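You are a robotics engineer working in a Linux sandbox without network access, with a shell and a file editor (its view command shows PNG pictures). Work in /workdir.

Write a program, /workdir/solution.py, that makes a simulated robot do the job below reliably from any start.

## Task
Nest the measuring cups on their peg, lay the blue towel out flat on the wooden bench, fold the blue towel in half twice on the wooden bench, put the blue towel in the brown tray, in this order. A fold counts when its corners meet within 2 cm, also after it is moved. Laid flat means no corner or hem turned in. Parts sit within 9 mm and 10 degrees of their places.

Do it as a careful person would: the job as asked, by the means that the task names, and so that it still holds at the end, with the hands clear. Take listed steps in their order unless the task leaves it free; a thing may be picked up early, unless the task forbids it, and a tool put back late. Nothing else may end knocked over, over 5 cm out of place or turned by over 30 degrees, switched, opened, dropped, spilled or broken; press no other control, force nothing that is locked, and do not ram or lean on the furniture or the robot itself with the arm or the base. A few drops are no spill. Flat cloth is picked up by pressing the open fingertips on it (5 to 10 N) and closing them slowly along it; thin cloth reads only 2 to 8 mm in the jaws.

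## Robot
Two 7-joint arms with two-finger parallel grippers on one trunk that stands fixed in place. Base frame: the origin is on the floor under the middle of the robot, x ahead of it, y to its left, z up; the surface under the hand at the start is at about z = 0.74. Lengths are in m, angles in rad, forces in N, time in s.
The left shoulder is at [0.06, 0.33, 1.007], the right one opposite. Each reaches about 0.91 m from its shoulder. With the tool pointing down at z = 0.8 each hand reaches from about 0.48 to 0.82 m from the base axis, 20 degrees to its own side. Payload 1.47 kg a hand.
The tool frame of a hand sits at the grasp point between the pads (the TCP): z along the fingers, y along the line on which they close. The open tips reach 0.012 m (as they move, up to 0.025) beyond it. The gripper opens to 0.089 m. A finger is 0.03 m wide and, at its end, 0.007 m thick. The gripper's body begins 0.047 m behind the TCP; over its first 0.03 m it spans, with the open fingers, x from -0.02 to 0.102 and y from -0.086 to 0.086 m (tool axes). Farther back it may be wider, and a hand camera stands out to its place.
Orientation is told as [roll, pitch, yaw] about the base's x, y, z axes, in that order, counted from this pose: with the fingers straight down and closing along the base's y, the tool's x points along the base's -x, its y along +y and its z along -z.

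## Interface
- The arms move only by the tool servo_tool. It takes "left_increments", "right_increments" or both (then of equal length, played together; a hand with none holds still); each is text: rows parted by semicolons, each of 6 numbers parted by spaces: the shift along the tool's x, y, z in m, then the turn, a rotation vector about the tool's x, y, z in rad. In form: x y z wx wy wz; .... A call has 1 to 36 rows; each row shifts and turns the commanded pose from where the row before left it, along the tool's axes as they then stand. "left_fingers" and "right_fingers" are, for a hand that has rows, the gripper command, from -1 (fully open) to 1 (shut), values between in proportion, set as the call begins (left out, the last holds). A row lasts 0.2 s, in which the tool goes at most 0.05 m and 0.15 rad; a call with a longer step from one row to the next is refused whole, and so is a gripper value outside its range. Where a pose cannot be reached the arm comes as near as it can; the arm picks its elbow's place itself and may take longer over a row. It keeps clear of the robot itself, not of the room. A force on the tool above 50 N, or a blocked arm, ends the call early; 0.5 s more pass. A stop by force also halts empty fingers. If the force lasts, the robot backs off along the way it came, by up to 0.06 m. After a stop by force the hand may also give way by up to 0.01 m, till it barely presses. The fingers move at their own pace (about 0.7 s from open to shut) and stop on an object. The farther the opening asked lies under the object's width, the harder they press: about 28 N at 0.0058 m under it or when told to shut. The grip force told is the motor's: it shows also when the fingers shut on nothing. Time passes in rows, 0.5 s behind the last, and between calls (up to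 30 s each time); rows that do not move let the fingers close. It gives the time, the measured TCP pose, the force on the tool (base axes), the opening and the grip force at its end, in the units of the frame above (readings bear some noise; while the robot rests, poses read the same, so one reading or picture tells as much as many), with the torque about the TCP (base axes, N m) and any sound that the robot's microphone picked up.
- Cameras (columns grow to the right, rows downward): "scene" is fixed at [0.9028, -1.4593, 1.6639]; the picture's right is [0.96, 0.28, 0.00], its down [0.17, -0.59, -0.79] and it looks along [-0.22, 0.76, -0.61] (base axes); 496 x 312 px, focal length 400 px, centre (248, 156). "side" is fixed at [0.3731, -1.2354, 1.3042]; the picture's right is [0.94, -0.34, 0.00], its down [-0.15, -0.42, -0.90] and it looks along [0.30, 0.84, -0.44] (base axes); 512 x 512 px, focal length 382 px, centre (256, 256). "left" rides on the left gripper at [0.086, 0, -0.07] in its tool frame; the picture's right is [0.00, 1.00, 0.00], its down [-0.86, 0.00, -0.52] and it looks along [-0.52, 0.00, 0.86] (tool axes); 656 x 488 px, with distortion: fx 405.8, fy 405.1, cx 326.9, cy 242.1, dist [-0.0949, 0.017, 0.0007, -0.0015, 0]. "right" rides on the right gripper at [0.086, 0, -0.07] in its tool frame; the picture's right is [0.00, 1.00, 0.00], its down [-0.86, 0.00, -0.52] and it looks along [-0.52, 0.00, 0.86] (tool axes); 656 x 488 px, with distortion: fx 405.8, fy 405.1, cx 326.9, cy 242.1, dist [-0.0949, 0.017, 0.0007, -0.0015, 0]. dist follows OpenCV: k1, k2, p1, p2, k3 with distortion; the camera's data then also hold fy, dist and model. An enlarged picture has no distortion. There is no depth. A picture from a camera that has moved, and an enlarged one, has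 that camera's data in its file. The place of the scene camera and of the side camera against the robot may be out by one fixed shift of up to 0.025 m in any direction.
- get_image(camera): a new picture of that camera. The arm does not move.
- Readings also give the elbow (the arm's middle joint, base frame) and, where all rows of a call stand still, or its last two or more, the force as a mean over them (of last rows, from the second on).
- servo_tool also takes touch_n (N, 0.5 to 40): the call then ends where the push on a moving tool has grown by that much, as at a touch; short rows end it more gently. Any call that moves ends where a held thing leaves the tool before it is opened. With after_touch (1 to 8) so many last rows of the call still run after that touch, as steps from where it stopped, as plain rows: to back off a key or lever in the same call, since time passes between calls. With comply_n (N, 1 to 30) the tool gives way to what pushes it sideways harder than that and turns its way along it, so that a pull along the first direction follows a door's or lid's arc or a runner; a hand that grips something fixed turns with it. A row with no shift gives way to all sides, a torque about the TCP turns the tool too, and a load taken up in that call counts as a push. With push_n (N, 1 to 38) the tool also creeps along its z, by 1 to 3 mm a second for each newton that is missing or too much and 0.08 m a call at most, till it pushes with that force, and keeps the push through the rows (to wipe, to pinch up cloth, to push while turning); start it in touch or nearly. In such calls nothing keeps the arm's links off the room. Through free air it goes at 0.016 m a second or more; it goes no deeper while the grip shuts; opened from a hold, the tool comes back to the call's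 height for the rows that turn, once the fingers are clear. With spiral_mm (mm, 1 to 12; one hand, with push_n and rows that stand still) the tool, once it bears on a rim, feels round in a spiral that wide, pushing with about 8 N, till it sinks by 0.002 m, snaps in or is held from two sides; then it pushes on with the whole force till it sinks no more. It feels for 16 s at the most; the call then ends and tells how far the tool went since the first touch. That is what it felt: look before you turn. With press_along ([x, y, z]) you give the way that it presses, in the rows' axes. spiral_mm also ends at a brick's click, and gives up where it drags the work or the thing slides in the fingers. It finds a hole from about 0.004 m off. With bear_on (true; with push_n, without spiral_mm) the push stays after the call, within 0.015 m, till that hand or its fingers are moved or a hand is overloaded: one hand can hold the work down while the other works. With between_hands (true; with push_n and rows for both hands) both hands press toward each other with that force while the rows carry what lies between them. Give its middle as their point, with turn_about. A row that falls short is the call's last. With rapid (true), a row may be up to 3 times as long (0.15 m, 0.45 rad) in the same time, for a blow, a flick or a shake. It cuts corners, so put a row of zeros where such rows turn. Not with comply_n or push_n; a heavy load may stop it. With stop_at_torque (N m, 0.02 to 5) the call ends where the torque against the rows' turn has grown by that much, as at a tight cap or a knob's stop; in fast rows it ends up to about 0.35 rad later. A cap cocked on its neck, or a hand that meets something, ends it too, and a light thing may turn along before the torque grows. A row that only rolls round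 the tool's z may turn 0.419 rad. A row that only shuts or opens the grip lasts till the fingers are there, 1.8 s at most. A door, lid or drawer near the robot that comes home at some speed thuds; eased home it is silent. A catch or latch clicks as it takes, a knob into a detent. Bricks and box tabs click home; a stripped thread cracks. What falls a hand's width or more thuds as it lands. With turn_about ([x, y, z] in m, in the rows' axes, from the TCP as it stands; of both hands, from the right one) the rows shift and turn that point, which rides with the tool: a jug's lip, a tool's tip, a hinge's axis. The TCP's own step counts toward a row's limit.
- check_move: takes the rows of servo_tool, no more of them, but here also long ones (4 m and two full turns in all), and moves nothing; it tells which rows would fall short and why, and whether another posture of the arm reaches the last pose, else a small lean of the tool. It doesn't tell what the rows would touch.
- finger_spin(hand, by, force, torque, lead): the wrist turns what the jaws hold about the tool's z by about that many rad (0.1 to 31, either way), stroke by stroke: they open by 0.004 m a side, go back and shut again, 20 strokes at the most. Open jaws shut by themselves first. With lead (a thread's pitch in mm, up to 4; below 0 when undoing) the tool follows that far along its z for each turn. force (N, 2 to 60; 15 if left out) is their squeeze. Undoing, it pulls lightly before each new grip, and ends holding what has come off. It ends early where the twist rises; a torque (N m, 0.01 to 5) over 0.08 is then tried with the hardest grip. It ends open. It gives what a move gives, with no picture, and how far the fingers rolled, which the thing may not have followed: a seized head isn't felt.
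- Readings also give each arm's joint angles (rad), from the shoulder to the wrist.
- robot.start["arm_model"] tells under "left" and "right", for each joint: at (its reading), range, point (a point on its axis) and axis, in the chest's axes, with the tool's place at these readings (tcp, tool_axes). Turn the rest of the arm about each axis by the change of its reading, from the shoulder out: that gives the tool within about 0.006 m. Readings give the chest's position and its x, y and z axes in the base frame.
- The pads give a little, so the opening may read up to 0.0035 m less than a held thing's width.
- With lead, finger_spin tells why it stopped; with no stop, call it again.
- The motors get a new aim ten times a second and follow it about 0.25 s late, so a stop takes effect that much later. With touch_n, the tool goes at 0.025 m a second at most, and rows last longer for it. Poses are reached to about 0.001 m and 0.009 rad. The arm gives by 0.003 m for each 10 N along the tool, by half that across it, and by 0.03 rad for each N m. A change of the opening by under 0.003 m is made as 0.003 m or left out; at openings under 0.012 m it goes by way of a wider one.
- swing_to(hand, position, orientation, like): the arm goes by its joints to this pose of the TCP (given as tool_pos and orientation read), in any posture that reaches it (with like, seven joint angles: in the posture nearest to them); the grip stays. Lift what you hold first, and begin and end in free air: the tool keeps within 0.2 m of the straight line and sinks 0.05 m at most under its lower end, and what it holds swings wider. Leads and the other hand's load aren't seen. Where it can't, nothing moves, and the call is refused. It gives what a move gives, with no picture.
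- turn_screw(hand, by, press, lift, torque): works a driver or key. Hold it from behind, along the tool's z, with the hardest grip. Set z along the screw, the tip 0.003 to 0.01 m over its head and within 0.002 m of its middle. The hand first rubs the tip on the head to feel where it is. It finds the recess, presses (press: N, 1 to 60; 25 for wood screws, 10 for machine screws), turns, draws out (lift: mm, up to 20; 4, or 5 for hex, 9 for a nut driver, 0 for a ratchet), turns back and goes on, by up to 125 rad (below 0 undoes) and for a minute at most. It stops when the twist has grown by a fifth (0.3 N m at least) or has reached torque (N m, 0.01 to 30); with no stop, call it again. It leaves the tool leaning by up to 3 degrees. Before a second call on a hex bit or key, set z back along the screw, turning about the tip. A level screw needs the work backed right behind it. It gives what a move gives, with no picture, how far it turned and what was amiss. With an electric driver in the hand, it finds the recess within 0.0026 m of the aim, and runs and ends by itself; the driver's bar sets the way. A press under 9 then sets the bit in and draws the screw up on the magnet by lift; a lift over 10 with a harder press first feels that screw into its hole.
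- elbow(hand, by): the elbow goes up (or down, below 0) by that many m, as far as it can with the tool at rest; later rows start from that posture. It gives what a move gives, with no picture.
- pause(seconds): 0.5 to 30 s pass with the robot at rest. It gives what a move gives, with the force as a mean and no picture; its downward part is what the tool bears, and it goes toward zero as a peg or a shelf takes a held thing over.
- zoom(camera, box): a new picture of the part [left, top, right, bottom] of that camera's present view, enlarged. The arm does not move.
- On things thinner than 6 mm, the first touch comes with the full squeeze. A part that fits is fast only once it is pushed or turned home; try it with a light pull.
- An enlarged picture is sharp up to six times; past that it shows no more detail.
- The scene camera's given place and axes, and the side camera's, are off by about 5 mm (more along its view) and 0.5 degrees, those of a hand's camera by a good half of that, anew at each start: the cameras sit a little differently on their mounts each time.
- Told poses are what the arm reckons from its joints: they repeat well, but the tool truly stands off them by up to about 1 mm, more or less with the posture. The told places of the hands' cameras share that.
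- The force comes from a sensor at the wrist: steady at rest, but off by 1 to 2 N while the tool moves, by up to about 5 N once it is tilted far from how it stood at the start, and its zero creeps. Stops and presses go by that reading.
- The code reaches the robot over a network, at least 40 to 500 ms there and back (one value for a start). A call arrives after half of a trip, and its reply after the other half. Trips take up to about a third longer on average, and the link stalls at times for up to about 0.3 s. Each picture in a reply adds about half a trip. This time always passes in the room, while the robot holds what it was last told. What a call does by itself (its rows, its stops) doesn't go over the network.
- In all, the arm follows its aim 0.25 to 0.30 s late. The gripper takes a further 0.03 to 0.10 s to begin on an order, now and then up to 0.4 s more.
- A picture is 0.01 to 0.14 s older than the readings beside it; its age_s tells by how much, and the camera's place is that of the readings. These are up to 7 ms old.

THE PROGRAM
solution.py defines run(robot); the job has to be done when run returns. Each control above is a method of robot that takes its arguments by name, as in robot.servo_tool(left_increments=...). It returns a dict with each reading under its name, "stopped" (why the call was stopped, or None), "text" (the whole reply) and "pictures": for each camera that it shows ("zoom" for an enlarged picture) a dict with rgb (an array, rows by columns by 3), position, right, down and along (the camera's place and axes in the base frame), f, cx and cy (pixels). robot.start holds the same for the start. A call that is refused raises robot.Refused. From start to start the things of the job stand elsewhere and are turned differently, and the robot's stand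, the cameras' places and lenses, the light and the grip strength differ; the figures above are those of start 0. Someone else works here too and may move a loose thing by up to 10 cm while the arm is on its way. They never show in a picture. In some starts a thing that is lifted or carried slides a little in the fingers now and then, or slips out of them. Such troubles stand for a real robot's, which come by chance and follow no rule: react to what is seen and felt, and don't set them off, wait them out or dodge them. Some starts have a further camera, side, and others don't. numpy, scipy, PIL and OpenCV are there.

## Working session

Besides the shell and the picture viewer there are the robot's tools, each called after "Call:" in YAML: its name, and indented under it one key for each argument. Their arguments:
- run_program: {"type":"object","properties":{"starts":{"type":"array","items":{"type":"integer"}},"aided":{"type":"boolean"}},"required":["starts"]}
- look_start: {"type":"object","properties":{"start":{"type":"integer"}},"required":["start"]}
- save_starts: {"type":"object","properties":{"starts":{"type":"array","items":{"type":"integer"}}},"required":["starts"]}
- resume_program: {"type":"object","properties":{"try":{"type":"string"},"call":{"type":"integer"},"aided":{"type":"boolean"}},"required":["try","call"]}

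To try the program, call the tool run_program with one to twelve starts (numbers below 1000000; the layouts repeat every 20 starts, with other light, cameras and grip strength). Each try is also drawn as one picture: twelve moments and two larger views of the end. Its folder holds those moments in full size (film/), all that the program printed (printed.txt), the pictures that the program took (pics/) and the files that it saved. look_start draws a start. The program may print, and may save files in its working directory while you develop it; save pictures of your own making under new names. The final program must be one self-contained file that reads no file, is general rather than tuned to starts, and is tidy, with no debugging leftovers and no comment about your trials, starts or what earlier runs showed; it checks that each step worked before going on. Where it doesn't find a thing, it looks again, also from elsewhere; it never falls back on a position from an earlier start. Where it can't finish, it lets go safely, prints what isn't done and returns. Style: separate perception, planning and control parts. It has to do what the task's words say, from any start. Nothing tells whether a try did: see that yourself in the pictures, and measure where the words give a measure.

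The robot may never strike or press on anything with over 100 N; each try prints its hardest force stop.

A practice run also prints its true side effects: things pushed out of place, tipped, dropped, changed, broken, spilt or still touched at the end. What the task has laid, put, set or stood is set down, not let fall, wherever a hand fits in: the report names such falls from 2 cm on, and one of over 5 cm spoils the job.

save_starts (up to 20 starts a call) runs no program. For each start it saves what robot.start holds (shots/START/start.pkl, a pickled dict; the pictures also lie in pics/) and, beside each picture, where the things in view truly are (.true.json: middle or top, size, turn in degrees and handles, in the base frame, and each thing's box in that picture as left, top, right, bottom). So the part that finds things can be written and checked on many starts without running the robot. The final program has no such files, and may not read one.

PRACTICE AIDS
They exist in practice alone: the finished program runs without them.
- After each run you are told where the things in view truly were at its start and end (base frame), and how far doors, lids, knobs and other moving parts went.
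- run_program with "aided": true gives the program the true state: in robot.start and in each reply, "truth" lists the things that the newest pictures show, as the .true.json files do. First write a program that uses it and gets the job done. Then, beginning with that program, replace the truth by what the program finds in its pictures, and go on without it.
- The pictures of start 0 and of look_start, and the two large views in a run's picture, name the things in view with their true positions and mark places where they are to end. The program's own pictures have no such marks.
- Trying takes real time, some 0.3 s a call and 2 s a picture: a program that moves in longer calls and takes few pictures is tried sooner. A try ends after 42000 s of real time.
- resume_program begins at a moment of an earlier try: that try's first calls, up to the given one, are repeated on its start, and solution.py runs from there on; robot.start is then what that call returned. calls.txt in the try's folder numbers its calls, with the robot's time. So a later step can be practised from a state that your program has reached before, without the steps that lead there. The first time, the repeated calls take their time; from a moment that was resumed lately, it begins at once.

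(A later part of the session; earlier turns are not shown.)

```bash
cd /workdir && cat src/70_toweljob.py
```

```text
# ----------------------------------------------------------------------------
# Control: handling cloth
# ----------------------------------------------------------------------------
TWO_LAYERS = 0.0034  # the jaws stand wider than this on a ridge of two layers


class ClothHands:
    """Looks at the towel, pinches it and carries it; held tells which hand has which pinch."""

    def __init__(self, arms, eyes, scene):
        self.arms, self.eyes, self.scene, self.models = arms, eyes, scene, arms.model
        self.held = {}

    def tips(self, hand):
        return self.arms.pose(hand).apply(SHUT_TIPS)

    def span(self):
        return float(np.linalg.norm(self.tips("left") - self.tips("right")))

    def view(self, target):
        """A view from over a point of the bench."""
        self.arms.lift(HANDS)
        self.arms.reach({"right": overhead(self.models["right"], target), "left": rest_pose("left")},
                        {hand: FULL_OPENING for hand in HANDS})
        view = self.eyes.look("right")
        view.hide(self.scene.parts)
        return view

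    def look(self, target):
        """A map of the towel about a point, from a second place too if a part is out of sight."""
        views = [self.view(target)]
        towel = TowelMap(views, self.scene)
        if towel.found and len(towel.hidden()) > 60:
            towel = TowelMap(views + [self.view((towel.hidden().mean(0) + towel.middle) / 2)], self.scene)
        record(self, towel)  # DBG
        return towel

    def inspect(self, quad, ends):
        """Close views from the side of a left and a right corner, each after the corner's number."""
        self.arms.reach({hand: sidelong(self.models[hand], quad.corners[k]) for hand, k in zip(HANDS, ends)})
        return [(k, self.eyes.look(hand)) for hand, k in zip(HANDS, ends)]

    def curls(self, quad):
        """For the near and then the far corners of the flat towel, how much of the tip is raised or turned in."""
        views = self.inspect(quad, (1, 2)) + self.inspect(quad, (0, 3))
        tell_curls(self, quad, [quad.shortfall(k, [view], ANY_CLOTH) for k, view in views])  # DBG
        return [quad.shortfall(k, [view], ANY_CLOTH) for k, view in views]

    def lane_is_covered(self):
        """Whether the fixed camera shows the towel lying well up the lane."""
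        view = self.eyes.overview(Rectangle(self.scene.in_lane(0.54), 0.0, (0.1, 0.2)))
        return cloth_share(view, Rectangle(self.scene.in_lane(0.24), 0.0, (0.08, 0.22))) > 0.5

    def has(self, hand):
        return hand in self.held and self.arms.opening(hand) > 0.0011

    def holds(self):
        return all(self.has(hand) for hand in self.held)

    def is_clean(self, hand, thinnest=0.0018, thickest=0.008):
        """Whether the jaws hold a plain ridge; a thinner or a bunched one may slip out."""
        return thinnest < self.arms.opening(hand) < thickest

    def hover(self, pinches):
        """Brings the open fingertips low over the cloth; False if the hands do not get there."""
        goals = {hand: rest_pose(hand) for hand in ("right", "left")}
        goals.update({pinch.hand: pinch.pose.moved(0.11 * UP) for pinch in pinches})
        return self.arms.reach(goals, {pinch.hand: pinch.opening for pinch in pinches})

    def set_on(self, pinches, push):
        """Presses the open fingertips on the cloth."""
        self.arms.follow({pinch.hand: [pinch.pose.moved(0.04 * UP)] for pinch in pinches}, speed=0.12,
                         openings={pinch.hand: pinch.opening for pinch in pinches})
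        self.arms.follow({pinch.hand: [pinch.pose.moved(0.007 * UP)] for pinch in pinches}, speed=0.06)
        self.bear({pinch.hand: pinch.opening for pinch in pinches}, push)
        self.held.update({pinch.hand: pinch for pinch in pinches})

    def bear(self, openings, push):
        """Lets hands that stand just over the cloth sink till each bears on it."""
        for _ in range(4):
            self.arms.grip(openings, rows=4, push_n=push)
            if min(self.arms.force(hand)[2] for hand in openings) > 0.65 * push:
                break

    def gather(self, pinches):
        """Presses the open fingertips on the cloth and shuts them slowly along it."""
        self.set_on(pinches, 8)
        for opening in (0.037, 0.028, 0.019, 0.012):
            self.arms.grip({pinch.hand: opening for pinch in pinches}, push_n=8)
        self.arms.grip({pinch.hand: 0.0 for pinch in pinches}, rows=3, push_n=3)

    def pinch(self, pinches):
        """Pinches the cloth with one hand or two; True if every hand has some."""
        if not self.hover(pinches):
            log('  not reached')  # DBG
            return False
        self.gather(pinches)
        self.arms.shift({pinch.hand: 0.012 * UP for pinch in pinches}, speed=0.1)
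        log('  PINCH', {pinch.hand: self.arms.opening(pinch.hand) for pinch in pinches}, [self.arms.state[pinch.hand + '_gripper_force'] for pinch in pinches])  # DBG
        return self.holds()

    def lower(self, height, shift=(0.0, 0.0), **options):
        """Brings the hands that hold down to this height over the bench."""
        drops = {hand: max(self.tips(hand)[2] - BENCH_Z - height, 0.0) for hand in self.held}
        self.arms.shift({hand: at_height(shift, -drop) for hand, drop in drops.items()}, **options)

    def let_go(self, opening=0.035):
        """Opens the hands that hold and lifts them; what they hold up is set down first."""
        if self.held:
            if max(self.tips(hand)[2] for hand in self.held) > BENCH_Z + 0.06:
                self.lower(0.11)
                self.lower(0.02, touch_n=4)
            self.arms.grip({hand: opening for hand in self.held})
            self.arms.lift(self.held)
        self.held = {}

    def set_down(self):
        """Lets go over the bench, so that nothing can slide into the gap."""
        short = max([self.scene.edge - self.tips(hand)[0] for hand in self.held], default=0.0)
        if short > 0:
            self.arms.shift({hand: np.array([short + 0.08, 0.0, 0.01]) for hand in self.held}, speed=0.1)
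        self.let_go()

    def run_through(self, stations, **options):
        """Carries the cloth through these poses, on past a stop where it slips from a hand; True if they get there."""
        def distance(station):
            return max(self.arms.pose(hand).distance_to(pose) for hand, pose in station.items())

        for _ in range(3):
            self.arms.follow({hand: [station[hand] for station in stations] for hand in stations[0]}, **options)
            if "left the tool" not in (self.arms.state["stopped"] or ""):
                break
            stations = stations[stations.index(min(stations, key=distance)) + 1:] or stations[-1:]
        return distance(stations[-1]) < 0.04

    def stretch(self, longest):
        """Draws the towel taut between the hands; gives the span."""
        apart = unit(self.tips("left") - self.tips("right")) * (longest - self.span())
        self.arms.shift({hand: SIDE[hand] * apart / 2 for hand in HANDS}, speed=0.025, touch_n=3)
        log('  SPAN', round(self.span(), 3), 'of', round(longest, 3), self.arms.force('left'), self.arms.force('right'))  # DBG
        self.arms.robot.towel()  # DBG
        return self.span()


# ----------------------------------------------------------------------------
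# Control: laying the towel flat
# ----------------------------------------------------------------------------
class Spreading:
    """Lifts the towel by two spots of an edge and lays it down the lane; each go shows more, the last a whole hem."""

    def __init__(self, hands, folded):
        self.hands, self.arms, self.scene, self.models = hands, hands.arms, hands.scene, hands.models
        self.missed = []  # the spots at which pinches have got nothing since the towel was last laid
        self.rut = {}  # the last kind of go, and how often in a row it has been taken
        self.hems = []  # the hems that are still to be smoothed: True for the far one
        self.retries = 0  # how often it has been taken up again though it lay spread
        self.shares = [1.0, 1.0] if folded else []  # how much of it has shown before each go

    def is_done(self, towel):
        """Whether the towel lies flat and free; the measures are eased a little after several retries.

        The far corners have to lie flatter than the near ones, as they will be hidden in the folded towel.
        """
        slack = max(0.002 * (self.retries - 3), 0.0)
        return (not self.hems and towel.is_spread and towel.quad.is_flat(min(slack, 0.01))
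                and self.scene.tray.gap(towel.outline).min() > 0
                and max(self.hands.curls(towel.quad) - np.repeat([0.015, 0.009], 2)) < slack)

    def step(self, towel):
        """One go at the towel."""
        if self.hems and (towel.quad.has_far_hem() if self.hems[0] else towel.quad.is_flat(0.01)):
            return self.smooth(towel.quad, self.hems.pop(0))
        self.hems, self.shares = [], self.shares + [towel.share]
        wish = ("far", "edge")[self.retries % 2] if towel.is_spread else "near"
        t = time.time()  # DBG
        plan = len(self.missed) < 6 and plan_spread(self.models, self.scene, towel, self.missed, self.rut, wish)
        tell_plan(self, towel, plan, time.time() - t)  # DBG
        pair, lift = plan or (plan_single(self.models, self.scene, towel, self.missed), None)
        if pair and self.take(pair):
            kind = kind_of(pinch.hold for pinch in pair)
            self.rut, self.retries = {kind: self.rut.get(kind, 0) + 1}, self.retries + towel.is_spread
            thickness = [self.arms.opening(pinch.hand) for pinch in pair]
            if not lift or self.is_stuck() and np.ptp(thickness) > 0.001:
                self.trail(pair[np.argmin(thickness)])
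            else:
                self.spread(pair, lift, towel.share > 0.62)
        self.hands.set_down()

    def is_stuck(self):
        """Whether it has stayed doubled up through two goes; then the thicker of two pinches would keep it so."""
        return len(self.shares) > 2 and self.shares[-1] < min(1.15 * self.shares[-3], 0.56)

    def take(self, pinches):
        """Pinches the cloth and notes where that fails."""
        taken = self.hands.pinch(pinches)
        empty = [pinch.hold.spot for pinch in pinches if not self.hands.has(pinch.hand)]
        self.missed = [] if taken else self.missed + empty
        return taken

    def trail(self, pinch):
        """Hangs the towel from one hand and draws it out in the lane."""
        hand, other = pinch.hand, OTHER[pinch.hand]
        log('ACTION trail', hand)  # DBG
        if self.hands.held.pop(other, None):
            self.arms.grip({other: PINCH})
            self.arms.lift([other], 1.0)
            self.arms.travel({other: rest_pose(other)})
        way = [{hand: holding_pose(self.models[hand], *point, (0.0, -SIDE[hand]))} for point in plan_trail(self.scene)]
        self.arms.shift({hand: 0.2 * UP})
        self.arms.travel(way[0])
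        self.arms.pause(1.0)
        self.hands.run_through(way[1:], speed=0.2)
        self.shares = []

    def spread(self, pair, lift, was_open):
        """Hangs the towel from two pinches and lays it down.

        A hem is let go beyond the bench's edge, which later wipes it flat, if enough lies on the bench to bear it.
        """
        hands = self.hands
        if not hands.run_through(lift):
            self.missed = [pinch.hold.spot for pinch in pair]
            log('  LIFT SHORT')  # DBG
            return
        span = hands.stretch(TOWEL_WIDTH - 2 * INSET * is_hem(pair)) - 0.002 if hands.holds() else hands.span()
        span = min(span, self.scene.lane_width - 0.07)
        bed = plan_bed(self.scene, pair, span)
        body, depth = trails_away(pair) * bed.axes[0], bed.size[0]
        if is_hem(pair) and hands.holds():
            way = plan_laying(self.models, pair, span, bed, bed.middle + 0.21 * body, self.scene.over_gap, -0.5 * body)
            if hands.run_through(way, speed=0.2) and (was_open and hands.holds() or hands.lane_is_covered()):
                tell_cover(hands, was_open)  # DBG
                self.hems = [True, False]
                hands.let_go()
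        elif hands.run_through(plan_laying(self.models, pair, span, bed, bed.middle + (depth / 2 + 0.03) * body,
                                           bed.middle - (depth / 2 - DEPTH) * body), speed=0.2):
            hands.lower(0.004, (FLAP + 0.006) * body, speed=0.06)
            self.arms.grip({hand: 0.0 for hand in HANDS}, rows=2, push_n=6)
            self.arms.shift({hand: at_height(-(FLAP + 0.012) * body, 0.0) for hand in HANDS}, speed=0.06, push_n=6)

    def smooth(self, quad, far):
        """Strokes both corners of a hem flat and draws them into place under the fingertips."""
        arms, shut = self.arms, {hand: 0.0 for hand in HANDS}
        moves = plan_smoothing(self.models, self.scene, quad, far)
        log('ACTION smooth', 'far' if far else 'near', [np.round(m[2][:2] * 1000) for m in moves.values()])  # DBG
        if arms.reach({hand: pose.moved(0.09 * UP - 0.035 * out) for hand, (pose, out, _) in moves.items()}, shut):
            stroke = (0.03, 0.035), (0.007, 0.035), (0.007, 0.0)
            arms.follow({hand: [pose.moved(height * UP - short * out) for height, short in stroke]
                         for hand, (pose, out, _) in moves.items()}, speed=0.1)
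            self.hands.bear(shut, 5)
            arms.shift({hand: shift for hand, (_, _, shift) in moves.items()}, speed=0.05, push_n=5)
        self.arms.lift(HANDS)


# ----------------------------------------------------------------------------
# Control: folding the towel and putting it away
# ----------------------------------------------------------------------------
class Folding:
    """Folds the towel by lifting it along its middle and laying it down doubled; then draws it into the tray."""

    def __init__(self, hands):
        self.hands, self.arms, self.scene, self.models = hands, hands.arms, hands.scene, hands.models
        self.stacked = 2  # the corner at which the second fold has brought the towel's four corners together

    @staticmethod
    def pair(ends, insets, sides, openings):
        """Pinches at both ends of a line, the left hand's first."""
        line = unit(ends[1] - ends[0])
        return [Pinch(hand, ClothHold(end + SIDE[hand] * inset * line, SIDE[hand] * line, normal(line)), side, opening)
                for hand, end, inset, side, opening in zip(HANDS, ends, insets, sides, openings)]

    def first(self, quad):
        """Folds the flat towel; like the next steps, it gives the place where the towel should then lie."""
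        log('ACTION fold1')  # DBG
        pair = self.pair(quad.middles[[0, 2]], (INSET, INSET), (1, 1), (PINCH, PINCH))
        if self.hands.pinch(pair) and all(self.hands.is_clean(hand) for hand in HANDS):
            self.lay(pair, TOWEL_LENGTH / 2, self.scene.over_gap, 0.055)
        self.hands.set_down()
        return self.scene.in_lane(0.055 + TOWEL_LENGTH / 4)

    def second(self, quad):
        """Lifts the first fold at its middle, which raises both layers into a ridge that the other hand clasps.

        The side toward which the upper layer juts out comes on top, where it has the longer way round the fold.
        """
        hands, arms = self.hands, self.arms
        log('ACTION fold2')  # DBG
        left, right = (quad.underlap(k, view) for k, view in hands.inspect(quad, (1, 2)))
        top = 1 if left <= right else -1
        top = tell_top(hands, quad, left, right, top)  # DBG
        ends = quad.middles[[3, 1]] + [0.0, 0.0015 * top]
        pair = self.pair(ends[::top], (0.013, 0.03)[::top], (-top, top), (PINCH, 0.085)[::top])
        (closed, loose), self.stacked = pair[::top], 2 if top > 0 else 1
        if hands.hover(pair):
            arms.follow({pinch.hand: [pinch.pose.moved(0.05 * UP)] for pinch in pair}, speed=0.12)
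            measure(hands, loose, 'before')  # DBG
            if any(self.gather(closed) for _ in range(3)):
                arms.shift({closed.hand: at_height(0.018 * closed.hold.along, 0.08)}, speed=0.1)
                pass  # DBG
                if any(self.clasp(loose, height) for height in (0.007, 0.012, 0.017)) and hands.holds():
                    shot(hands, 'both', [loose.hand])  # DBG
                    self.lay(pair, TOWEL_WIDTH / 2, self.scene.in_lane(-0.055), 0.14)
        hands.set_down()
        return self.scene.in_lane(0.14 + TOWEL_WIDTH / 4)

    def gather(self, pinch):
        """Pinches both layers, after spreading what the last pinch has gathered."""
        if pinch.hand in self.hands.held:
            self.arms.grip({pinch.hand: pinch.opening}, push_n=3)
        self.hands.gather([pinch])
        log('  CLOSED', self.arms.opening(pinch.hand))  # DBG
        return self.hands.is_clean(pinch.hand, TWO_LAYERS)

    def clasp(self, pinch, height):
        """Shuts the fingers on a standing ridge, with their tips so high over the bench."""
        pose = tips_pose(pinch.hold.spot, height, pinch.side * pinch.hold.along)
        self.arms.move(pinch.hand, pose, pinch.opening, speed=0.1)
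        self.hands.held[pinch.hand] = pinch
        for opening, rows in ((0.05, 1), (0.02, 1), (0.0, 2)):
            self.arms.grip({pinch.hand: opening}, rows=rows)
        log('  CLASP', self.arms.opening(pinch.hand))  # DBG
        return self.hands.is_clean(pinch.hand, TWO_LAYERS, 0.0058)

    def lay(self, pair, length, start, tail):
        """Lifts the pinched towel and lays it doubled, so long, from a start on, its tail so far up the bench."""
        hands, way = self.hands, self.scene.bed.axes[0]
        drop = length - PINCH / 2
        lift, carry, draw = plan_doubling(self.models, self.scene, pair, hands.span() - 0.003, drop, start, tail + drop)
        if hands.run_through(lift, speed=0.12) and hands.holds() and hands.run_through(carry):
            self.arms.pause(1.0)
            swing(hands)  # DBG
            peek(hands, 'hang')  # DBG
            if hands.holds() and hands.run_through(draw, speed=0.1):
                peek(hands, 'laid')  # DBG
                self.arms.grip({hand: 0.04 for hand in HANDS})
                self.arms.shift({hand: at_height(0.035 * way, 0.01) for hand in HANDS}, speed=0.08)
                hands.let_go(0.04)

    def put_away(self, quad):
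        """Scoops up the middle of the last fold and draws the towel after it into the tray."""
        hands, arms, tray = self.hands, self.arms, self.scene.tray
        edge = unit(quad.corners[0] - quad.corners[3])
        way = -normal(edge)
        pinch = Pinch("right", ClothHold(quad.middles[3] - 0.0075 * way, edge, -way), 1, 0.045, -0.22 * way)
        log('ACTION carry', pinch.hold.spot, way)  # DBG
        if hands.hover([pinch]):
            hands.set_on([pinch], 5)
            for opening, rows in ((0.03, 1), (0.016, 1), (0.0, 3)):
                shift = at_height(-np.cos(pinch.lean) * way * (arms.opening("right") - opening) / 2, 0.0)
                arms.follow({"right": [arms.aim["right"].moved(shift)] * rows}, openings={"right": opening}, push_n=5)
            arms.shift({"right": 0.02 * UP}, speed=0.1)
            log('  SCOOP', arms.opening('right'))  # DBG
            shot(hands, 'scooped', ['right'])  # DBG
            if hands.is_clean("right", TWO_LAYERS):
                for path, speed in zip(plan_drag(hands.tips("right")[:2], way, tray), (0.08, 0.02)):
                    hands.run_through([{"right": pinch.carried(self.models["right"], xy, height, angle + np.pi / 2,
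                                                               -0.3 * direction(angle))} for xy, height, angle in path],
                                      speed=speed)
                peek(hands, 'dragged')  # DBG
                arms.grip({"right": 0.03})
                arms.shift({"right": at_height(-0.012 * tray.axes[1], 0.015)}, speed=0.08)
        hands.let_go(0.03)
        return tray.middle


class TowelJob:
    """Takes the towel through its steps and looks at each result; where one has gone wrong it begins anew."""

    ATTEMPTS = 8
    TRAY_SEARCH = [(0.45, -0.45), (0.65, -0.35), (0.35, -0.25), (0.5, -0.65)]

    def __init__(self, hands):
        self.hands, self.arms, self.scene = hands, hands.arms, hands.scene
        self.folding = Folding(hands)
        self.done = 0  # how many of the four steps stand
        self.shoved = 0.0  # how far the tray has been pushed to the left
        self.goes = 120  # how many goes at laying the towel flat are left

    def run(self):
        for attempt in range(self.ATTEMPTS):
            self.clear_lane()
            log('ATTEMPT', attempt, 'lane %.3f width %.3f' % (self.scene.lane, self.scene.lane_width), self.scene.bed.middle, self.scene.bed.angle)  # DBG
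            self.attempt(0.001 * min(attempt, 3))
            if self.done in (0, 4):
                break
        if self.shoved:
            self.shove(-self.shoved)

    def attempt(self, slack):
        """Goes through the steps as far as they work; one that leaves the towel's shape as it was is tried again."""
        steps = [self.folding.first, self.folding.second, self.put_away]
        towel, failures = self.lay_flat(), 0
        self.done = int(towel is not None)
        top_hem = towel and towel.near_hem()
        while towel and self.done < 4 and failures < 3:
            FOLDED[0] = self.done  # DBG
            towel = self.find(steps[self.done - 1](towel.quad))
            if towel: check(self, towel, top_hem, self.stage(towel, top_hem, slack))  # DBG
            stage = self.stage(towel, top_hem, slack) if towel else 0
            stage = forced(self, stage, slack)  # DBG
            if stage == self.done + 1:
                self.done += 1
            elif stage == self.done:
                failures += 1
            else:
                break

    def stage(self, towel, top_hem, slack):
        """How many steps the towel's shape shows to be done, with so much slack in the measures.

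        The hems differ in colour, so the top layer's shows whether its corners meet those under it.
        """
        def meet(corners, within):
            return max(quad.shortfall(k, towel.views, top_hem) for k in corners) < within + slack

        quad, stacked = towel.quad, self.folding.stacked
        if quad.is_quarter(slack + 0.004, turned=True) and meet([stacked - 1], 0.018) and towel.tray_around() > 0.8:
            return 4
        if quad.is_quarter(slack) and meet([stacked], 0.017):
            return 3
        if quad.is_half(slack) and meet([1, 2], 0.015):
            return 2
        return int(quad.is_flat(slack))

    def lay_flat(self):
        """The map of the towel once it lies flat, or None."""
        spreading = Spreading(self.hands, folded=self.done > 0)
        FOLDED[0] = 0  # DBG
        while self.goes:
            towel = self.find(self.scene.bed.middle)
            if towel and towel.is_spread: corner_errors(self.arms.robot, towel.quad)  # DBG
            if not towel or spreading.is_done(towel):
                return towel
            spreading.step(towel)
            self.goes -= 1
        return None

    def put_away(self, quad):
        return self.folding.put_away(quad) if self.find_tray() else quad.corners.mean(0)

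    def find(self, target):
        """A map of the towel, which is sought about this point first; None if it is nowhere on the bench."""
        scene = self.scene
        for place in (target, scene.bed.middle, scene.tray.middle, (0.7, scene.lane), (0.35, scene.lane)):
            towel = self.hands.look(np.asarray(place))
            if towel.found:
                return towel
        return None

    def find_tray(self):
        tray = self.hands.eyes.seek("right", find_tray, [self.scene.tray.middle] + self.TRAY_SEARCH)
        if tray:
            log('TRAY', tray.middle, round(tray.angle, 3), tray_truth(self.arms.robot))  # DBG
            self.scene.note_tray(tray)
        return tray is not None

    def clear_lane(self):
        """Pushes the tray aside for the while if the lane is too narrow."""
        for _ in range(2):
            if self.scene.lane_width < LANE - 0.012:
                before = self.scene.tray.middle[1]
                self.shove(self.scene.lane_width - LANE - 0.015)
                self.find_tray()
                self.shoved += self.scene.tray.middle[1] - before

    def shove(self, by):
        start, end = plan_shove(self.arms.model["right"], self.scene.tray, by)
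        log('ACTION shove', by)  # DBG
        if self.arms.reach({"right": start.moved(0.1 * UP)}, {"right": FULL_OPENING}):
            self.arms.move("right", start.moved(0.035 * UP))
            if self.arms.move("right", start, touch_n=5):
                self.arms.move("right", end, touch_n=15)
                self.arms.move("right", self.arms.aim["right"].toward(start, 0.1))
        self.arms.lift(["right"])
```

```bash
cd /workdir && ls runs/054_start129 runs/054_start130 | head -90; grep -nE "^(ATTEMPT|ERR|RESULT|  SCOOP|ACTION carry|CHECK|  CHECK|MAP|TRAY)" runs/054_start129/log.txt | tail -30; cat src/44_plan_towel.py | sed -n '/def plan_drag/,/^def /p'
```

```text
runs/054_start129:
calls.txt
film
film.png
log.txt
map_01.png
map_02.png
map_03.png
map_04.png
map_05.png
map_06.png
map_07.png
map_08.png
map_09.png
map_10.png
map_11.png
map_12.png
map_13.png
map_14.png
map_15.png
map_16.png
map_17.png
map_18.png
map_19.png
map_20.png
map_21.png
map_22.png
map_23.png
map_24.png
peek_01.png
peek_02.png
peek_03.png
peek_04.png
peek_05.png
pics
printed.txt
shot_01.png
shot_02.png
solution.py

runs/054_start130:
calls.txt
film
film.png
log.txt
map_01.png
map_02.png
map_03.png
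map_04.png
map_05.png
map_06.png
map_07.png
map_08.png
map_09.png
map_10.png
map_11.png
map_12.png
map_13.png
map_14.png
map_15.png
map_16.png
map_17.png
map_18.png
map_19.png
map_20.png
map_21.png
map_22.png
peek_01.png
peek_02.png
peek_03.png
peek_04.png
peek_05.png
pics
printed.txt
shot_01.png
shot_02.png
solution.py
159:TRAY [ 0.404 -0.401] 0.199 None
161:ATTEMPT 0 lane -0.059 width 0.407 [ 0.481 -0.059] 0.0
353:ERR fold1 pairs [1. 1. 2.] [ 1. -1.  5.] max4 336 flat4 336 top 0.751 [[-1, -167, 2], [-2, -168, 0], [1, 168, 0], [2, 167, 5]]
354:RESULT 1 -> 2 t=491 white short [5, 7] tray 0.00
402:ERR fold2 pairs [8. 1. 1.] [ 3. -5. -1.] max4 11 flat4 11 top 0.755 [[2, 2, 3], [-6, 1, 2], [1, 2, 1], [4, -3, 0]]
403:RESULT 2 -> 3 t=556 white short [9] tray 0.00
406:TRAY [ 0.405 -0.403] 0.199 None
407:ACTION carry [ 0.523 -0.054] [ 0.995 -0.099]
416:  SCOOP 0.0048
431:ERR tray pairs [  5. -12.   1.] [-3.  0. -1.] max4 13 flat4 13 top 0.766 [[4, -8, 10], [-1, 5, 9], [-1, 2, 7], [-4, 2, 6]]
432:RESULT 3 -> 0 t=592 white short [13] tray 0.79
433:ATTEMPT 1 lane -0.060 width 0.408 [ 0.481 -0.06 ] 0.0
def plan_drag(spot, way, tray):
    """Two lists of points, heights and headings that draw the folded towel, fold first, into the tray.

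    The first turns it, takes the fold over the rim and sets it low, so that no span hangs from the rim.
    The second draws the loose edges in; it has to be run slowly, or the rim flicks the top layer over.
    """
    def step(point):
        height = np.interp(past_rim(point), (-0.14, -0.06, 0.0, 0.04, 0.07), (0.035, 0.075, 0.07, 0.04, 0.021))
        return point, height, heading(into)

    def past_rim(point):
        return tray.size[1] / 2 + (point - tray.middle) @ into

    into, pivot, depth = -tray.axes[1], spot - 0.12 * way, tray.size[1] / 2 + TOWEL_WIDTH / 4 - 0.012
    swing = [(pivot + 0.12 * direction(angle), 0.035, angle)
             for angle in heading(way) + np.linspace(0.0, wrap(heading(into) - heading(way)), 7)[1:]]
    start, end = swing[-1][0], tray.middle + (depth - tray.size[1] / 2) * into
    lead, t = np.linalg.norm(end - start) / 3 * into, np.linspace(0, 1, 21)[1:, None]
    weights = np.hstack([(1 - t) ** 3, 3 * t * (1 - t) ** 2, 3 * t * t * (1 - t), t ** 3])
    curve = weights @ [start, start + 0.3 * lead, end - 1.6 * lead, end]
    last = np.transpose([np.interp(np.linspace(0.065, depth, 4), past_rim(curve), values) for values in curve.T])
    return (swing + [step(point) for point in np.r_[curve[past_rim(curve) < 0.055], last[:1]]],
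            [step(point) for point in last[1:]])


def plan_shove(model, tray, by):
```

```bash
cd /workdir && for s in 129 130; do echo == $s; grep -nE "^(ATTEMPT|ERR|RESULT|  SCOOP|ACTION carry|TRAY)|map" runs/054_start$s/log.txt | sed -n 1,60p | cut -c1-170; done; cat tmp/grid.py
```

```text
== 129
159:TRAY [ 0.404 -0.401] 0.199 None
161:ATTEMPT 0 lane -0.059 width 0.407 [ 0.481 -0.059] 0.0
353:ERR fold1 pairs [1. 1. 2.] [ 1. -1.  5.] max4 336 flat4 336 top 0.751 [[-1, -167, 2], [-2, -168, 0], [1, 168, 0], [2, 167, 5]]
354:RESULT 1 -> 2 t=491 white short [5, 7] tray 0.00
402:ERR fold2 pairs [8. 1. 1.] [ 3. -5. -1.] max4 11 flat4 11 top 0.755 [[2, 2, 3], [-6, 1, 2], [1, 2, 1], [4, -3, 0]]
403:RESULT 2 -> 3 t=556 white short [9] tray 0.00
406:TRAY [ 0.405 -0.403] 0.199 None
407:ACTION carry [ 0.523 -0.054] [ 0.995 -0.099]
416:  SCOOP 0.0048
431:ERR tray pairs [  5. -12.   1.] [-3.  0. -1.] max4 13 flat4 13 top 0.766 [[4, -8, 10], [-1, 5, 9], [-1, 2, 7], [-4, 2, 6]]
432:RESULT 3 -> 0 t=592 white short [13] tray 0.79
433:ATTEMPT 1 lane -0.060 width 0.408 [ 0.481 -0.06 ] 0.0
== 130
147:TRAY [ 0.424 -0.451] 0.189 None
149:ATTEMPT 0 lane -0.105 width 0.415 [ 0.478 -0.105] 0.0
471:ERR fold1 pairs [-1. -9. -7.] [-3. -3. -1.] max4 341 flat4 341 top 0.76 [[1, -172, 0], [2, -163, 7], [1, 169, 1], [-3, 166, 0]]
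472:RESULT 1 -> 2 t=746 blue short [9, 15] tray 0.00
526:ERR fold2 pairs [-22.   4.   0.] [-6.  1. -7.] max4 22 flat4 22 top 0.761 [[-7, 0, 0], [15, -4, 0], [0, 2, 9], [-6, 3, 2]]
527:RESULT 2 -> 3 t=824 blue short [14] tray 0.00
530:TRAY [ 0.424 -0.451] 0.189 None
531:ACTION carry [ 0.521 -0.111] [0.997 0.083]
540:  SCOOP 0.0035
556:ERR tray pairs [2. 0. 2.] [ 2.  2. -7.] max4 10 flat4 5 top 0.762 [[-1, -1, 8], [-3, -1, 6], [1, -1, 16], [3, 1, 9]]
557:RESULT 3 -> 0 t=866 blue short [5] tray 0.79
558:ATTEMPT 1 lane -0.105 width 0.415 [ 0.478 -0.105] 0.0
import sys,cv2,numpy as np
cols=int(sys.argv[1]); w=int(sys.argv[2]); ims=[]
for f in sys.argv[3:]:
    im=cv2.imread(f if f.startswith('/') else '/workdir/runs/'+f)
    if im is None: im=np.zeros((100,100,3),np.uint8)
    im=cv2.resize(im,(w,int(im.shape[0]*w/im.shape[1])),interpolation=cv2.INTER_AREA if im.shape[1]>w else cv2.INTER_CUBIC); cv2.putText(im,f[-26:].replace('_start','s').replace('.png',''),(3,im.shape[0]-5),0,0.45,(0,255,0),1); ims.append(im)
h=max(i.shape[0] for i in ims); ims=[np.pad(i,((0,h-i.shape[0]),(0,0),(0,0))) for i in ims]; ims+=[ims[0]*0]*(-len(ims)%cols)
cv2.imwrite('/workdir/tmp/a.png',np.vstack([np.hstack(ims[i:i+cols]) for i in range(0,len(ims),cols)]))
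```

```bash
cd /workdir && ls -la --time-style=full-iso runs/054_start129/map_* | awk '{print $7,$9}' | tail -16; sed -n 403,440p runs/054_start129/log.txt | cut -c1-220; grep -n "def record" -A25 dev/*.py | head -60
```

```text
01:12:45.826719806 runs/054_start129/map_09.png
01:16:21.765000873 runs/054_start129/map_10.png
01:18:35.601237328 runs/054_start129/map_11.png
01:18:39.285474018 runs/054_start129/map_12.png
01:21:53.526376010 runs/054_start129/map_13.png
01:26:03.557022137 runs/054_start129/map_14.png
01:29:02.253275946 runs/054_start129/map_15.png
01:31:26.281033932 runs/054_start129/map_16.png
01:33:37.325038722 runs/054_start129/map_17.png
01:36:15.857044516 runs/054_start129/map_18.png
01:38:49.789050142 runs/054_start129/map_19.png
01:41:25.350715134 runs/054_start129/map_20.png
01:44:54.389063468 runs/054_start129/map_21.png
01:47:28.717069108 runs/054_start129/map_22.png
01:49:51.405459621 runs/054_start129/map_23.png
01:52:39.493080467 runs/054_start129/map_24.png
RESULT 2 -> 3 t=556 white short [9] tray 0.00
#299 t=558.9 w=2 servo[12] right_fi=-1.0 r [ 0.404 -0.453  1.224] [ 0.    0.37 -1.57] F[0.1 0.4 0.2] op0.0887/0 q[-0.7 -0.1  0.1  1.4  0.4  2.  -2. ]  
#300 get_image right
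TRAY [ 0.405 -0.403] 0.199 None
ACTION carry [ 0.523 -0.054] [ 0.995 -0.099]
#301 t=562.3 w=2 servo[12] right_fi=-0.01 l [0.36 0.4  1.08] [-0.    0.    3.14] F[-0.2  0.5 -0.2] op0.0887/0 q[-0.3 -0.6  0.   2.2  0.   1.5 -0.3] | r [ 0.528 -0.054  0.876] [-0.22 -0.   -1.67] F[ 0.7 -0.1  0.4] op0.045
#302 t=563.5 w=1 servo[3] right_fi=-0.01 r [ 0.527 -0.054  0.807] [-0.22  0.   -1.67] F[0.  0.3 0.8] op0.0452/0 q[-0.   0.7  0.6  1.7 -0.3  1.1 -0.8]  
#303 t=565.4 w=1 servo[3]  r [ 0.528 -0.055  0.774] [-0.22  0.   -1.67] F[0.  0.3 0.1] op0.0452/0 q[-0.   0.7  0.6  1.7 -0.3  1.  -0.8]  
#304 t=566.8 w=2 servo[4] push_n=5 right_fi=-0.01 r [ 0.528 -0.055  0.768] [-0.22  0.   -1.67] F[ 0.1 -0.7  3.7] op0.0456/0 q[-0.   0.7  0.6  1.7 -0.3  1.  -0.8]  
#305 t=568.1 w=4 servo[1] push_n=5 right_fi=0.32 r [ 0.522 -0.055  0.768] [-0.22  0.   -1.67] F[ 2.7 -0.8  4.5] op0.0299/1 q[-0.   0.7  0.6  1.7 -0.3  1.  -0.8]  
#306 t=568.9 w=3 servo[1] push_n=5 right_fi=0.64 r [ 0.513 -0.054  0.767] [-0.22 -0.   -1.67] F[ 1.9 -0.4  3.2] op0.0163/0 q[-0.   0.7  0.6  1.8 -0.3  1.  -0.8]  
#307 t=570.1 w=7 servo[3] push_n=5 right_fi=1.0 r [ 0.505 -0.053  0.767] [-0.22  0.   -1.67] F[ 0.9 -1.   3.9] op0.0056/16 q[-0.   0.7  0.6  1.8 -0.3  0.9 -0.8]  
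#308 t=570.9 w=5 servo[1]  r [ 0.504 -0.053  0.785] [-0.22 -0.   -1.67] F[ 0.  -0.3 -0.3] op0.0048/14 q[-0.   0.6  0.6  1.8 -0.3  1.  -0.8]  
  SCOOP 0.0048
#309 get_image right
  SHOT 2 scooped [[0.379, 0.075, 0.744], [0.37, 0.074, 0.743], [0.377, 0.075, 0.742], [0.38, 0.07, 0.741]] 0.778
#310 t=578.2 w=43 servo[33]  r [ 0.406 -0.363  0.79 ] [-0.3   0.   -2.94] F[-0.2  0.6  0.3] op0.0048/14 q[-0.6  0.   0.3  2.6  0.4  0.7 -0.8]  
#311 t=584.8 w=45 servo[30]  r [ 0.421 -0.482  0.787] [-0.3   0.   -2.95] F[0.  0.3 0.1] op0.0048/14 q[-0.7  0.2  0.2  2.4  0.3  0.8 -0.9]  
#312 zoom scene
  PEEK 5 dragged [ 0.522 -0.322  0.749] [[5, -8, 10], [0, 4, 9], [0, 1, 7], [-3, 2, 6]]
#313 t=585.9 w=6 servo[1] right_fi=0.32 r [ 0.421 -0.482  0.788] [-0.3   0.   -2.94] F[0.7 1.4 1.2] op0.0296/0 q[-0.7  0.2  0.2  2.4  0.3  0.8 -0.9]  
#314 t=586.9 w=5 servo[2]  r [ 0.423 -0.493  0.803] [-0.3   0.   -2.95] F[ 0.3 -0.2  0.2] op0.0299/0 q[-0.7  0.2  0.2  2.3  0.3  0.9 -0.9]  
#315 t=587.7 w=1 servo[1] right_fi=0.32 r [ 0.423 -0.494  0.803] [-0.3   0.   -2.95] F[ 0.1  0.  -0.1] op0.0299/0 q[-0.7  0.2  0.2  2.3  0.3  0.9 -0.9]  
#316 t=588.9 w=1 servo[3]  r [ 0.423 -0.492  0.9  ] [-0.3   0.   -2.95] F[-0.1  0.3  0.2] op0.0299/0 q[-0.7 -0.   0.2  2.2  0.2  1.1 -0.9]  
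#317 t=591.9 w=2 servo[12] right_fi=-1.0 left_fin=-1.0 l [0.36  0.4   1.079] [-0.   -0.    3.14] F[ 0.1 -0.3  0.2] op0.0887/0 q[-0.3 -0.6  0.   2.2  0.   1.5 -0.3] | r [ 0.407 -0.455  1.223] [ 0.    0.36 -1.57] F[-0.2 -0
#318 get_image right
LOOK 11 call 318 t=592 held [] area 0.266 open 0.26  [[0.528, -0.336, 0.751], [0.523, -0.324, 0.75], [0.523, -0.327, 0.748], [0.52, -0.327, 0.747]]
  QUAD sides [0.238 0.175 0.226 0.172] gaps [7. 5. 4. 4.] len [237 236 234 234 234 232 230 228 228 232] wid [171 173 175 173 172 172 173 175 175 175]
ERR tray pairs [  5. -12.   1.] [-3.  0. -1.] max4 13 flat4 13 top 0.766 [[4, -8, 10], [-1, 5, 9], [-1, 2, 7], [-4, 2, 6]]
RESULT 3 -> 0 t=592 white short [13] tray 0.79
ATTEMPT 1 lane -0.060 width 0.408 [ 0.481 -0.06 ] 0.0
#319 t=596.0 w=3 servo[12] right_fi=-1.0 left_fin=-1.0 l [0.36  0.4   1.079] [-0.   -0.    3.14] F[ 0.2 -0.2  0.1] op0.0887/0 q[-0.3 -0.6  0.   2.2  0.   1.5 -0.3] | r [ 0.481 -0.112  1.223] [-0.    0.37 -1.57] F[0.  0.1
#320 get_image right
LOOK 12 call 320 t=596 held [] area 0.272 open 0.26 [('0.97', 'white gap5 true#2 err [ 5. -2.] z0.748'), ('0.97', 'white gap6 true#0 err [   9. -173.] z0.751')] [[0.528, -0.336, 0.751], [0.523, -0.324, 0.75], [0.523, -0.
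ACTION none took 3.4
#321 t=603.8 w=5 servo[12] right_fi=-0.04 l [0.36  0.4   1.079] [ 0.    0.   -3.14] F[ 0.1 -0.3  0.1] op0.0887/0 q[-0.3 -0.6  0.   2.2  0.   1.5 -0.3] | r [ 0.331 -0.385  0.882] [ 0.    0.   -2.21] F[ 0.1 -0.2  0. ] op0.
#322 t=605.0 w=1 servo[3] right_fi=-0.04 r [ 0.332 -0.386  0.81 ] [-0.    0.   -2.21] F[0.2 0.1 0.3] op0.0461/0 q[-0.7 -0.4  0.5  2.9  0.3  0.6 -1.4]  
#323 t=606.2 w=1 servo[3]  r [ 0.332 -0.387  0.778] [-0.    0.   -2.22] F[ 0.3 -0.5  0.5] op0.0456/0 q[-0.7 -0.2  0.6  2.9  0.3  0.4 -1.3]  
dev/towel_dbg.py:11:def record(job, towel):
dev/towel_dbg.py-12-    r = job.arms.robot; t = r.thing('towel'); NLOOK[0] += 1
dev/towel_dbg.py-13-    if not FOLDED[0]: capped(r)
dev/towel_dbg.py-14-    log('LOOK', NLOOK[0], 'call', r.n, 't=%.0f' % r.t, 'held []', 'area %.3f' % (towel.share if towel.found else 0), 'open', t and t.get('lies_open'),
dev/towel_dbg.py-15-        [('%.2f' % c.score, truth_of(job, c)) for c in towel.corners] if towel.found and not FOLDED[0] else '', t and t['own_corners'])
dev/towel_dbg.py-16-    if towel.found and (towel.share > 0.85 or FOLDED[0]):
dev/towel_dbg.py-17-        q = Quad(towel); log('  QUAD sides', q.sides, 'gaps', np.round(q.gaps * 1000), 'len', np.round(np.array(q.lengths) * 1000).astype(int), 'wid', np.round(np.array(q.widths) * 1000).astype(int))
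dev/towel_dbg.py-18-    y = job.scene.lane if not towel.found or abs(towel.middle[1] - job.scene.lane) < 0.15 else towel.middle[1]
dev/towel_dbg.py-19-    im = draw_map(towel, (0.2, y - 0.3), (0.84, y + 0.3), extra=t['own_corners'] if t else (), corners=not FOLDED[0])
dev/towel_dbg.py-20-    cv2.imwrite('map_%02d.png' % NLOOK[0], im); MAP0[0] = np.array([0.2, y - 0.3])
dev/towel_dbg.py-21-FOLDED = [0]
dev/towel_dbg.py-22-def tell_plan(job, towel, plan, took):
dev/towel_dbg.py-23-    if not plan: return log('ACTION none took %.1f' % took)
dev/towel_dbg.py-24-    pair = plan[0]
dev/towel_dbg.py-25-    kind = 'hem' if all(p.hold.depth for p in pair) else 'part' if any(p.hold.depth > 0.4 for p in pair) else 'edge' if any(p.hold.depth for p in pair) else 'blind'
dev/towel_dbg.py-26-    log('ACTION', kind, '%.2f' % pair[0].cost, 'best %.2f' % hold_pairs(towel)[0][0], [truth_of(job.hands, p.hold.spot) for p in pair], 'faces', [int(p.face()) for p in pair], 'lean', [round(p.lean, 2) for p in pair], 'took %.1f' % took)
dev/towel_dbg.py-27-    f = 'map_%02d.png' % NLOOK[0]; im = cv2.imread(f)
dev/towel_dbg.py-28-    if im is not None:
dev/towel_dbg.py-29-        for p in pair:
dev/towel_dbg.py-30-            a, b = ((np.array([p.hold.spot + k * PINCH / 2 * p.hold.inward for k in (1, -1)]) - MAP0[0]) / 0.002)[:, ::-1].round().astype(int)
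dev/towel_dbg.py-31-            cv2.line(im, tuple(a), tuple(b), (0, 0, 255) if p.hand == 'left' else (0, 140, 255), 3)
dev/towel_dbg.py-32-        cv2.imwrite(f, im)
dev/towel_dbg.py-33-MAP0 = [0]
dev/towel_dbg.py-34-SHOTS = []
dev/towel_dbg.py-35-def shot(hands, tag, which=HANDS):
dev/towel_dbg.py-36-    for h in which:
```

```bash
cd /workdir && grep -n "^LOOK" runs/054_start130/log.txt | cut -c1-60 | sed -n 14,24p; for s in 124 125 126 128 131 133 134; do echo -n "$s: "; grep -B4 "RESULT 3 -> 4" runs/054_start$s/log.txt | grep "^LOOK" | cut -c1-30 | tail -1; done; python3 tmp/ps.py 2>&1 | head -3; cat tmp/ps.py; ls runs/054_start129/pics | tail -30 | head -5; ls runs/054_start129/pics | grep -E "^31[0-9]|^320"
```

```text
469:LOOK 14 call 354 t=746 held [] area 0.518 open 0.52  [[0
524:LOOK 15 call 395 t=824 held [] area 0.263 open 0.25  [[0
554:LOOK 16 call 416 t=866 held [] area 0.269 open 0.26  [[0
561:LOOK 17 call 418 t=871 held [] area 0.273 open 0.26 [('0
583:LOOK 18 call 436 t=917 held [] area 0.192 open 0.19 [] [
610:LOOK 19 call 458 t=967 held [] area 0.227 open 0.22 [] [
636:LOOK 20 call 479 t=1010 held [] area 0.207 open 0.2 [] [
662:LOOK 21 call 501 t=1062 held [] area 0.266 open 0.27 [] 
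692:LOOK 22 call 526 t=1124 held [] area 0.291 open 0.3 [('0
124: LOOK 12 call 322 t=652 held []
125: LOOK 16 call 412 t=839 held []
126: LOOK 16 call 386 t=866 held []
128: LOOK 19 call 488 t=1010 held [
131: LOOK 15 call 385 t=759 held []
133: LOOK 12 call 320 t=744 held []
134: LOOK 12 call 333 t=601 held []
Traceback (most recent call last):
  File "/workdir/tmp/ps.py", line 4, in <module>
    run=sys.argv[1]; l,t,r,b=map(int,sys.argv[4].split(':'))
# usage: ps.py run cols scale l:t:r:b n n n ...
import sys,glob,cv2
sys.path.insert(0,'/workdir'); from tools_sheet import sheet
run=sys.argv[1]; l,t,r,b=map(int,sys.argv[4].split(':'))
ims=[cv2.imread(glob.glob(f'/workdir/runs/{run}/pics/{int(n):03d}_*.png')[0])[t:b,l:r] for n in sys.argv[5:]]
sheet(ims,int(sys.argv[2]),'/workdir/tmp/a.png',float(sys.argv[3]),sys.argv[5:])
516_right.json
516_right.png
538_right.json
538_right.png
552_scene.json
```

```bash
cd /workdir && python3 tmp/grid.py 3 440 054_start129/map_11.png 054_start130/map_16.png 054_start124/map_12.png 054_start125/map_16.png 054_start126/map_16.png 054_start131/map_15.png
```

```text
(no output)
```

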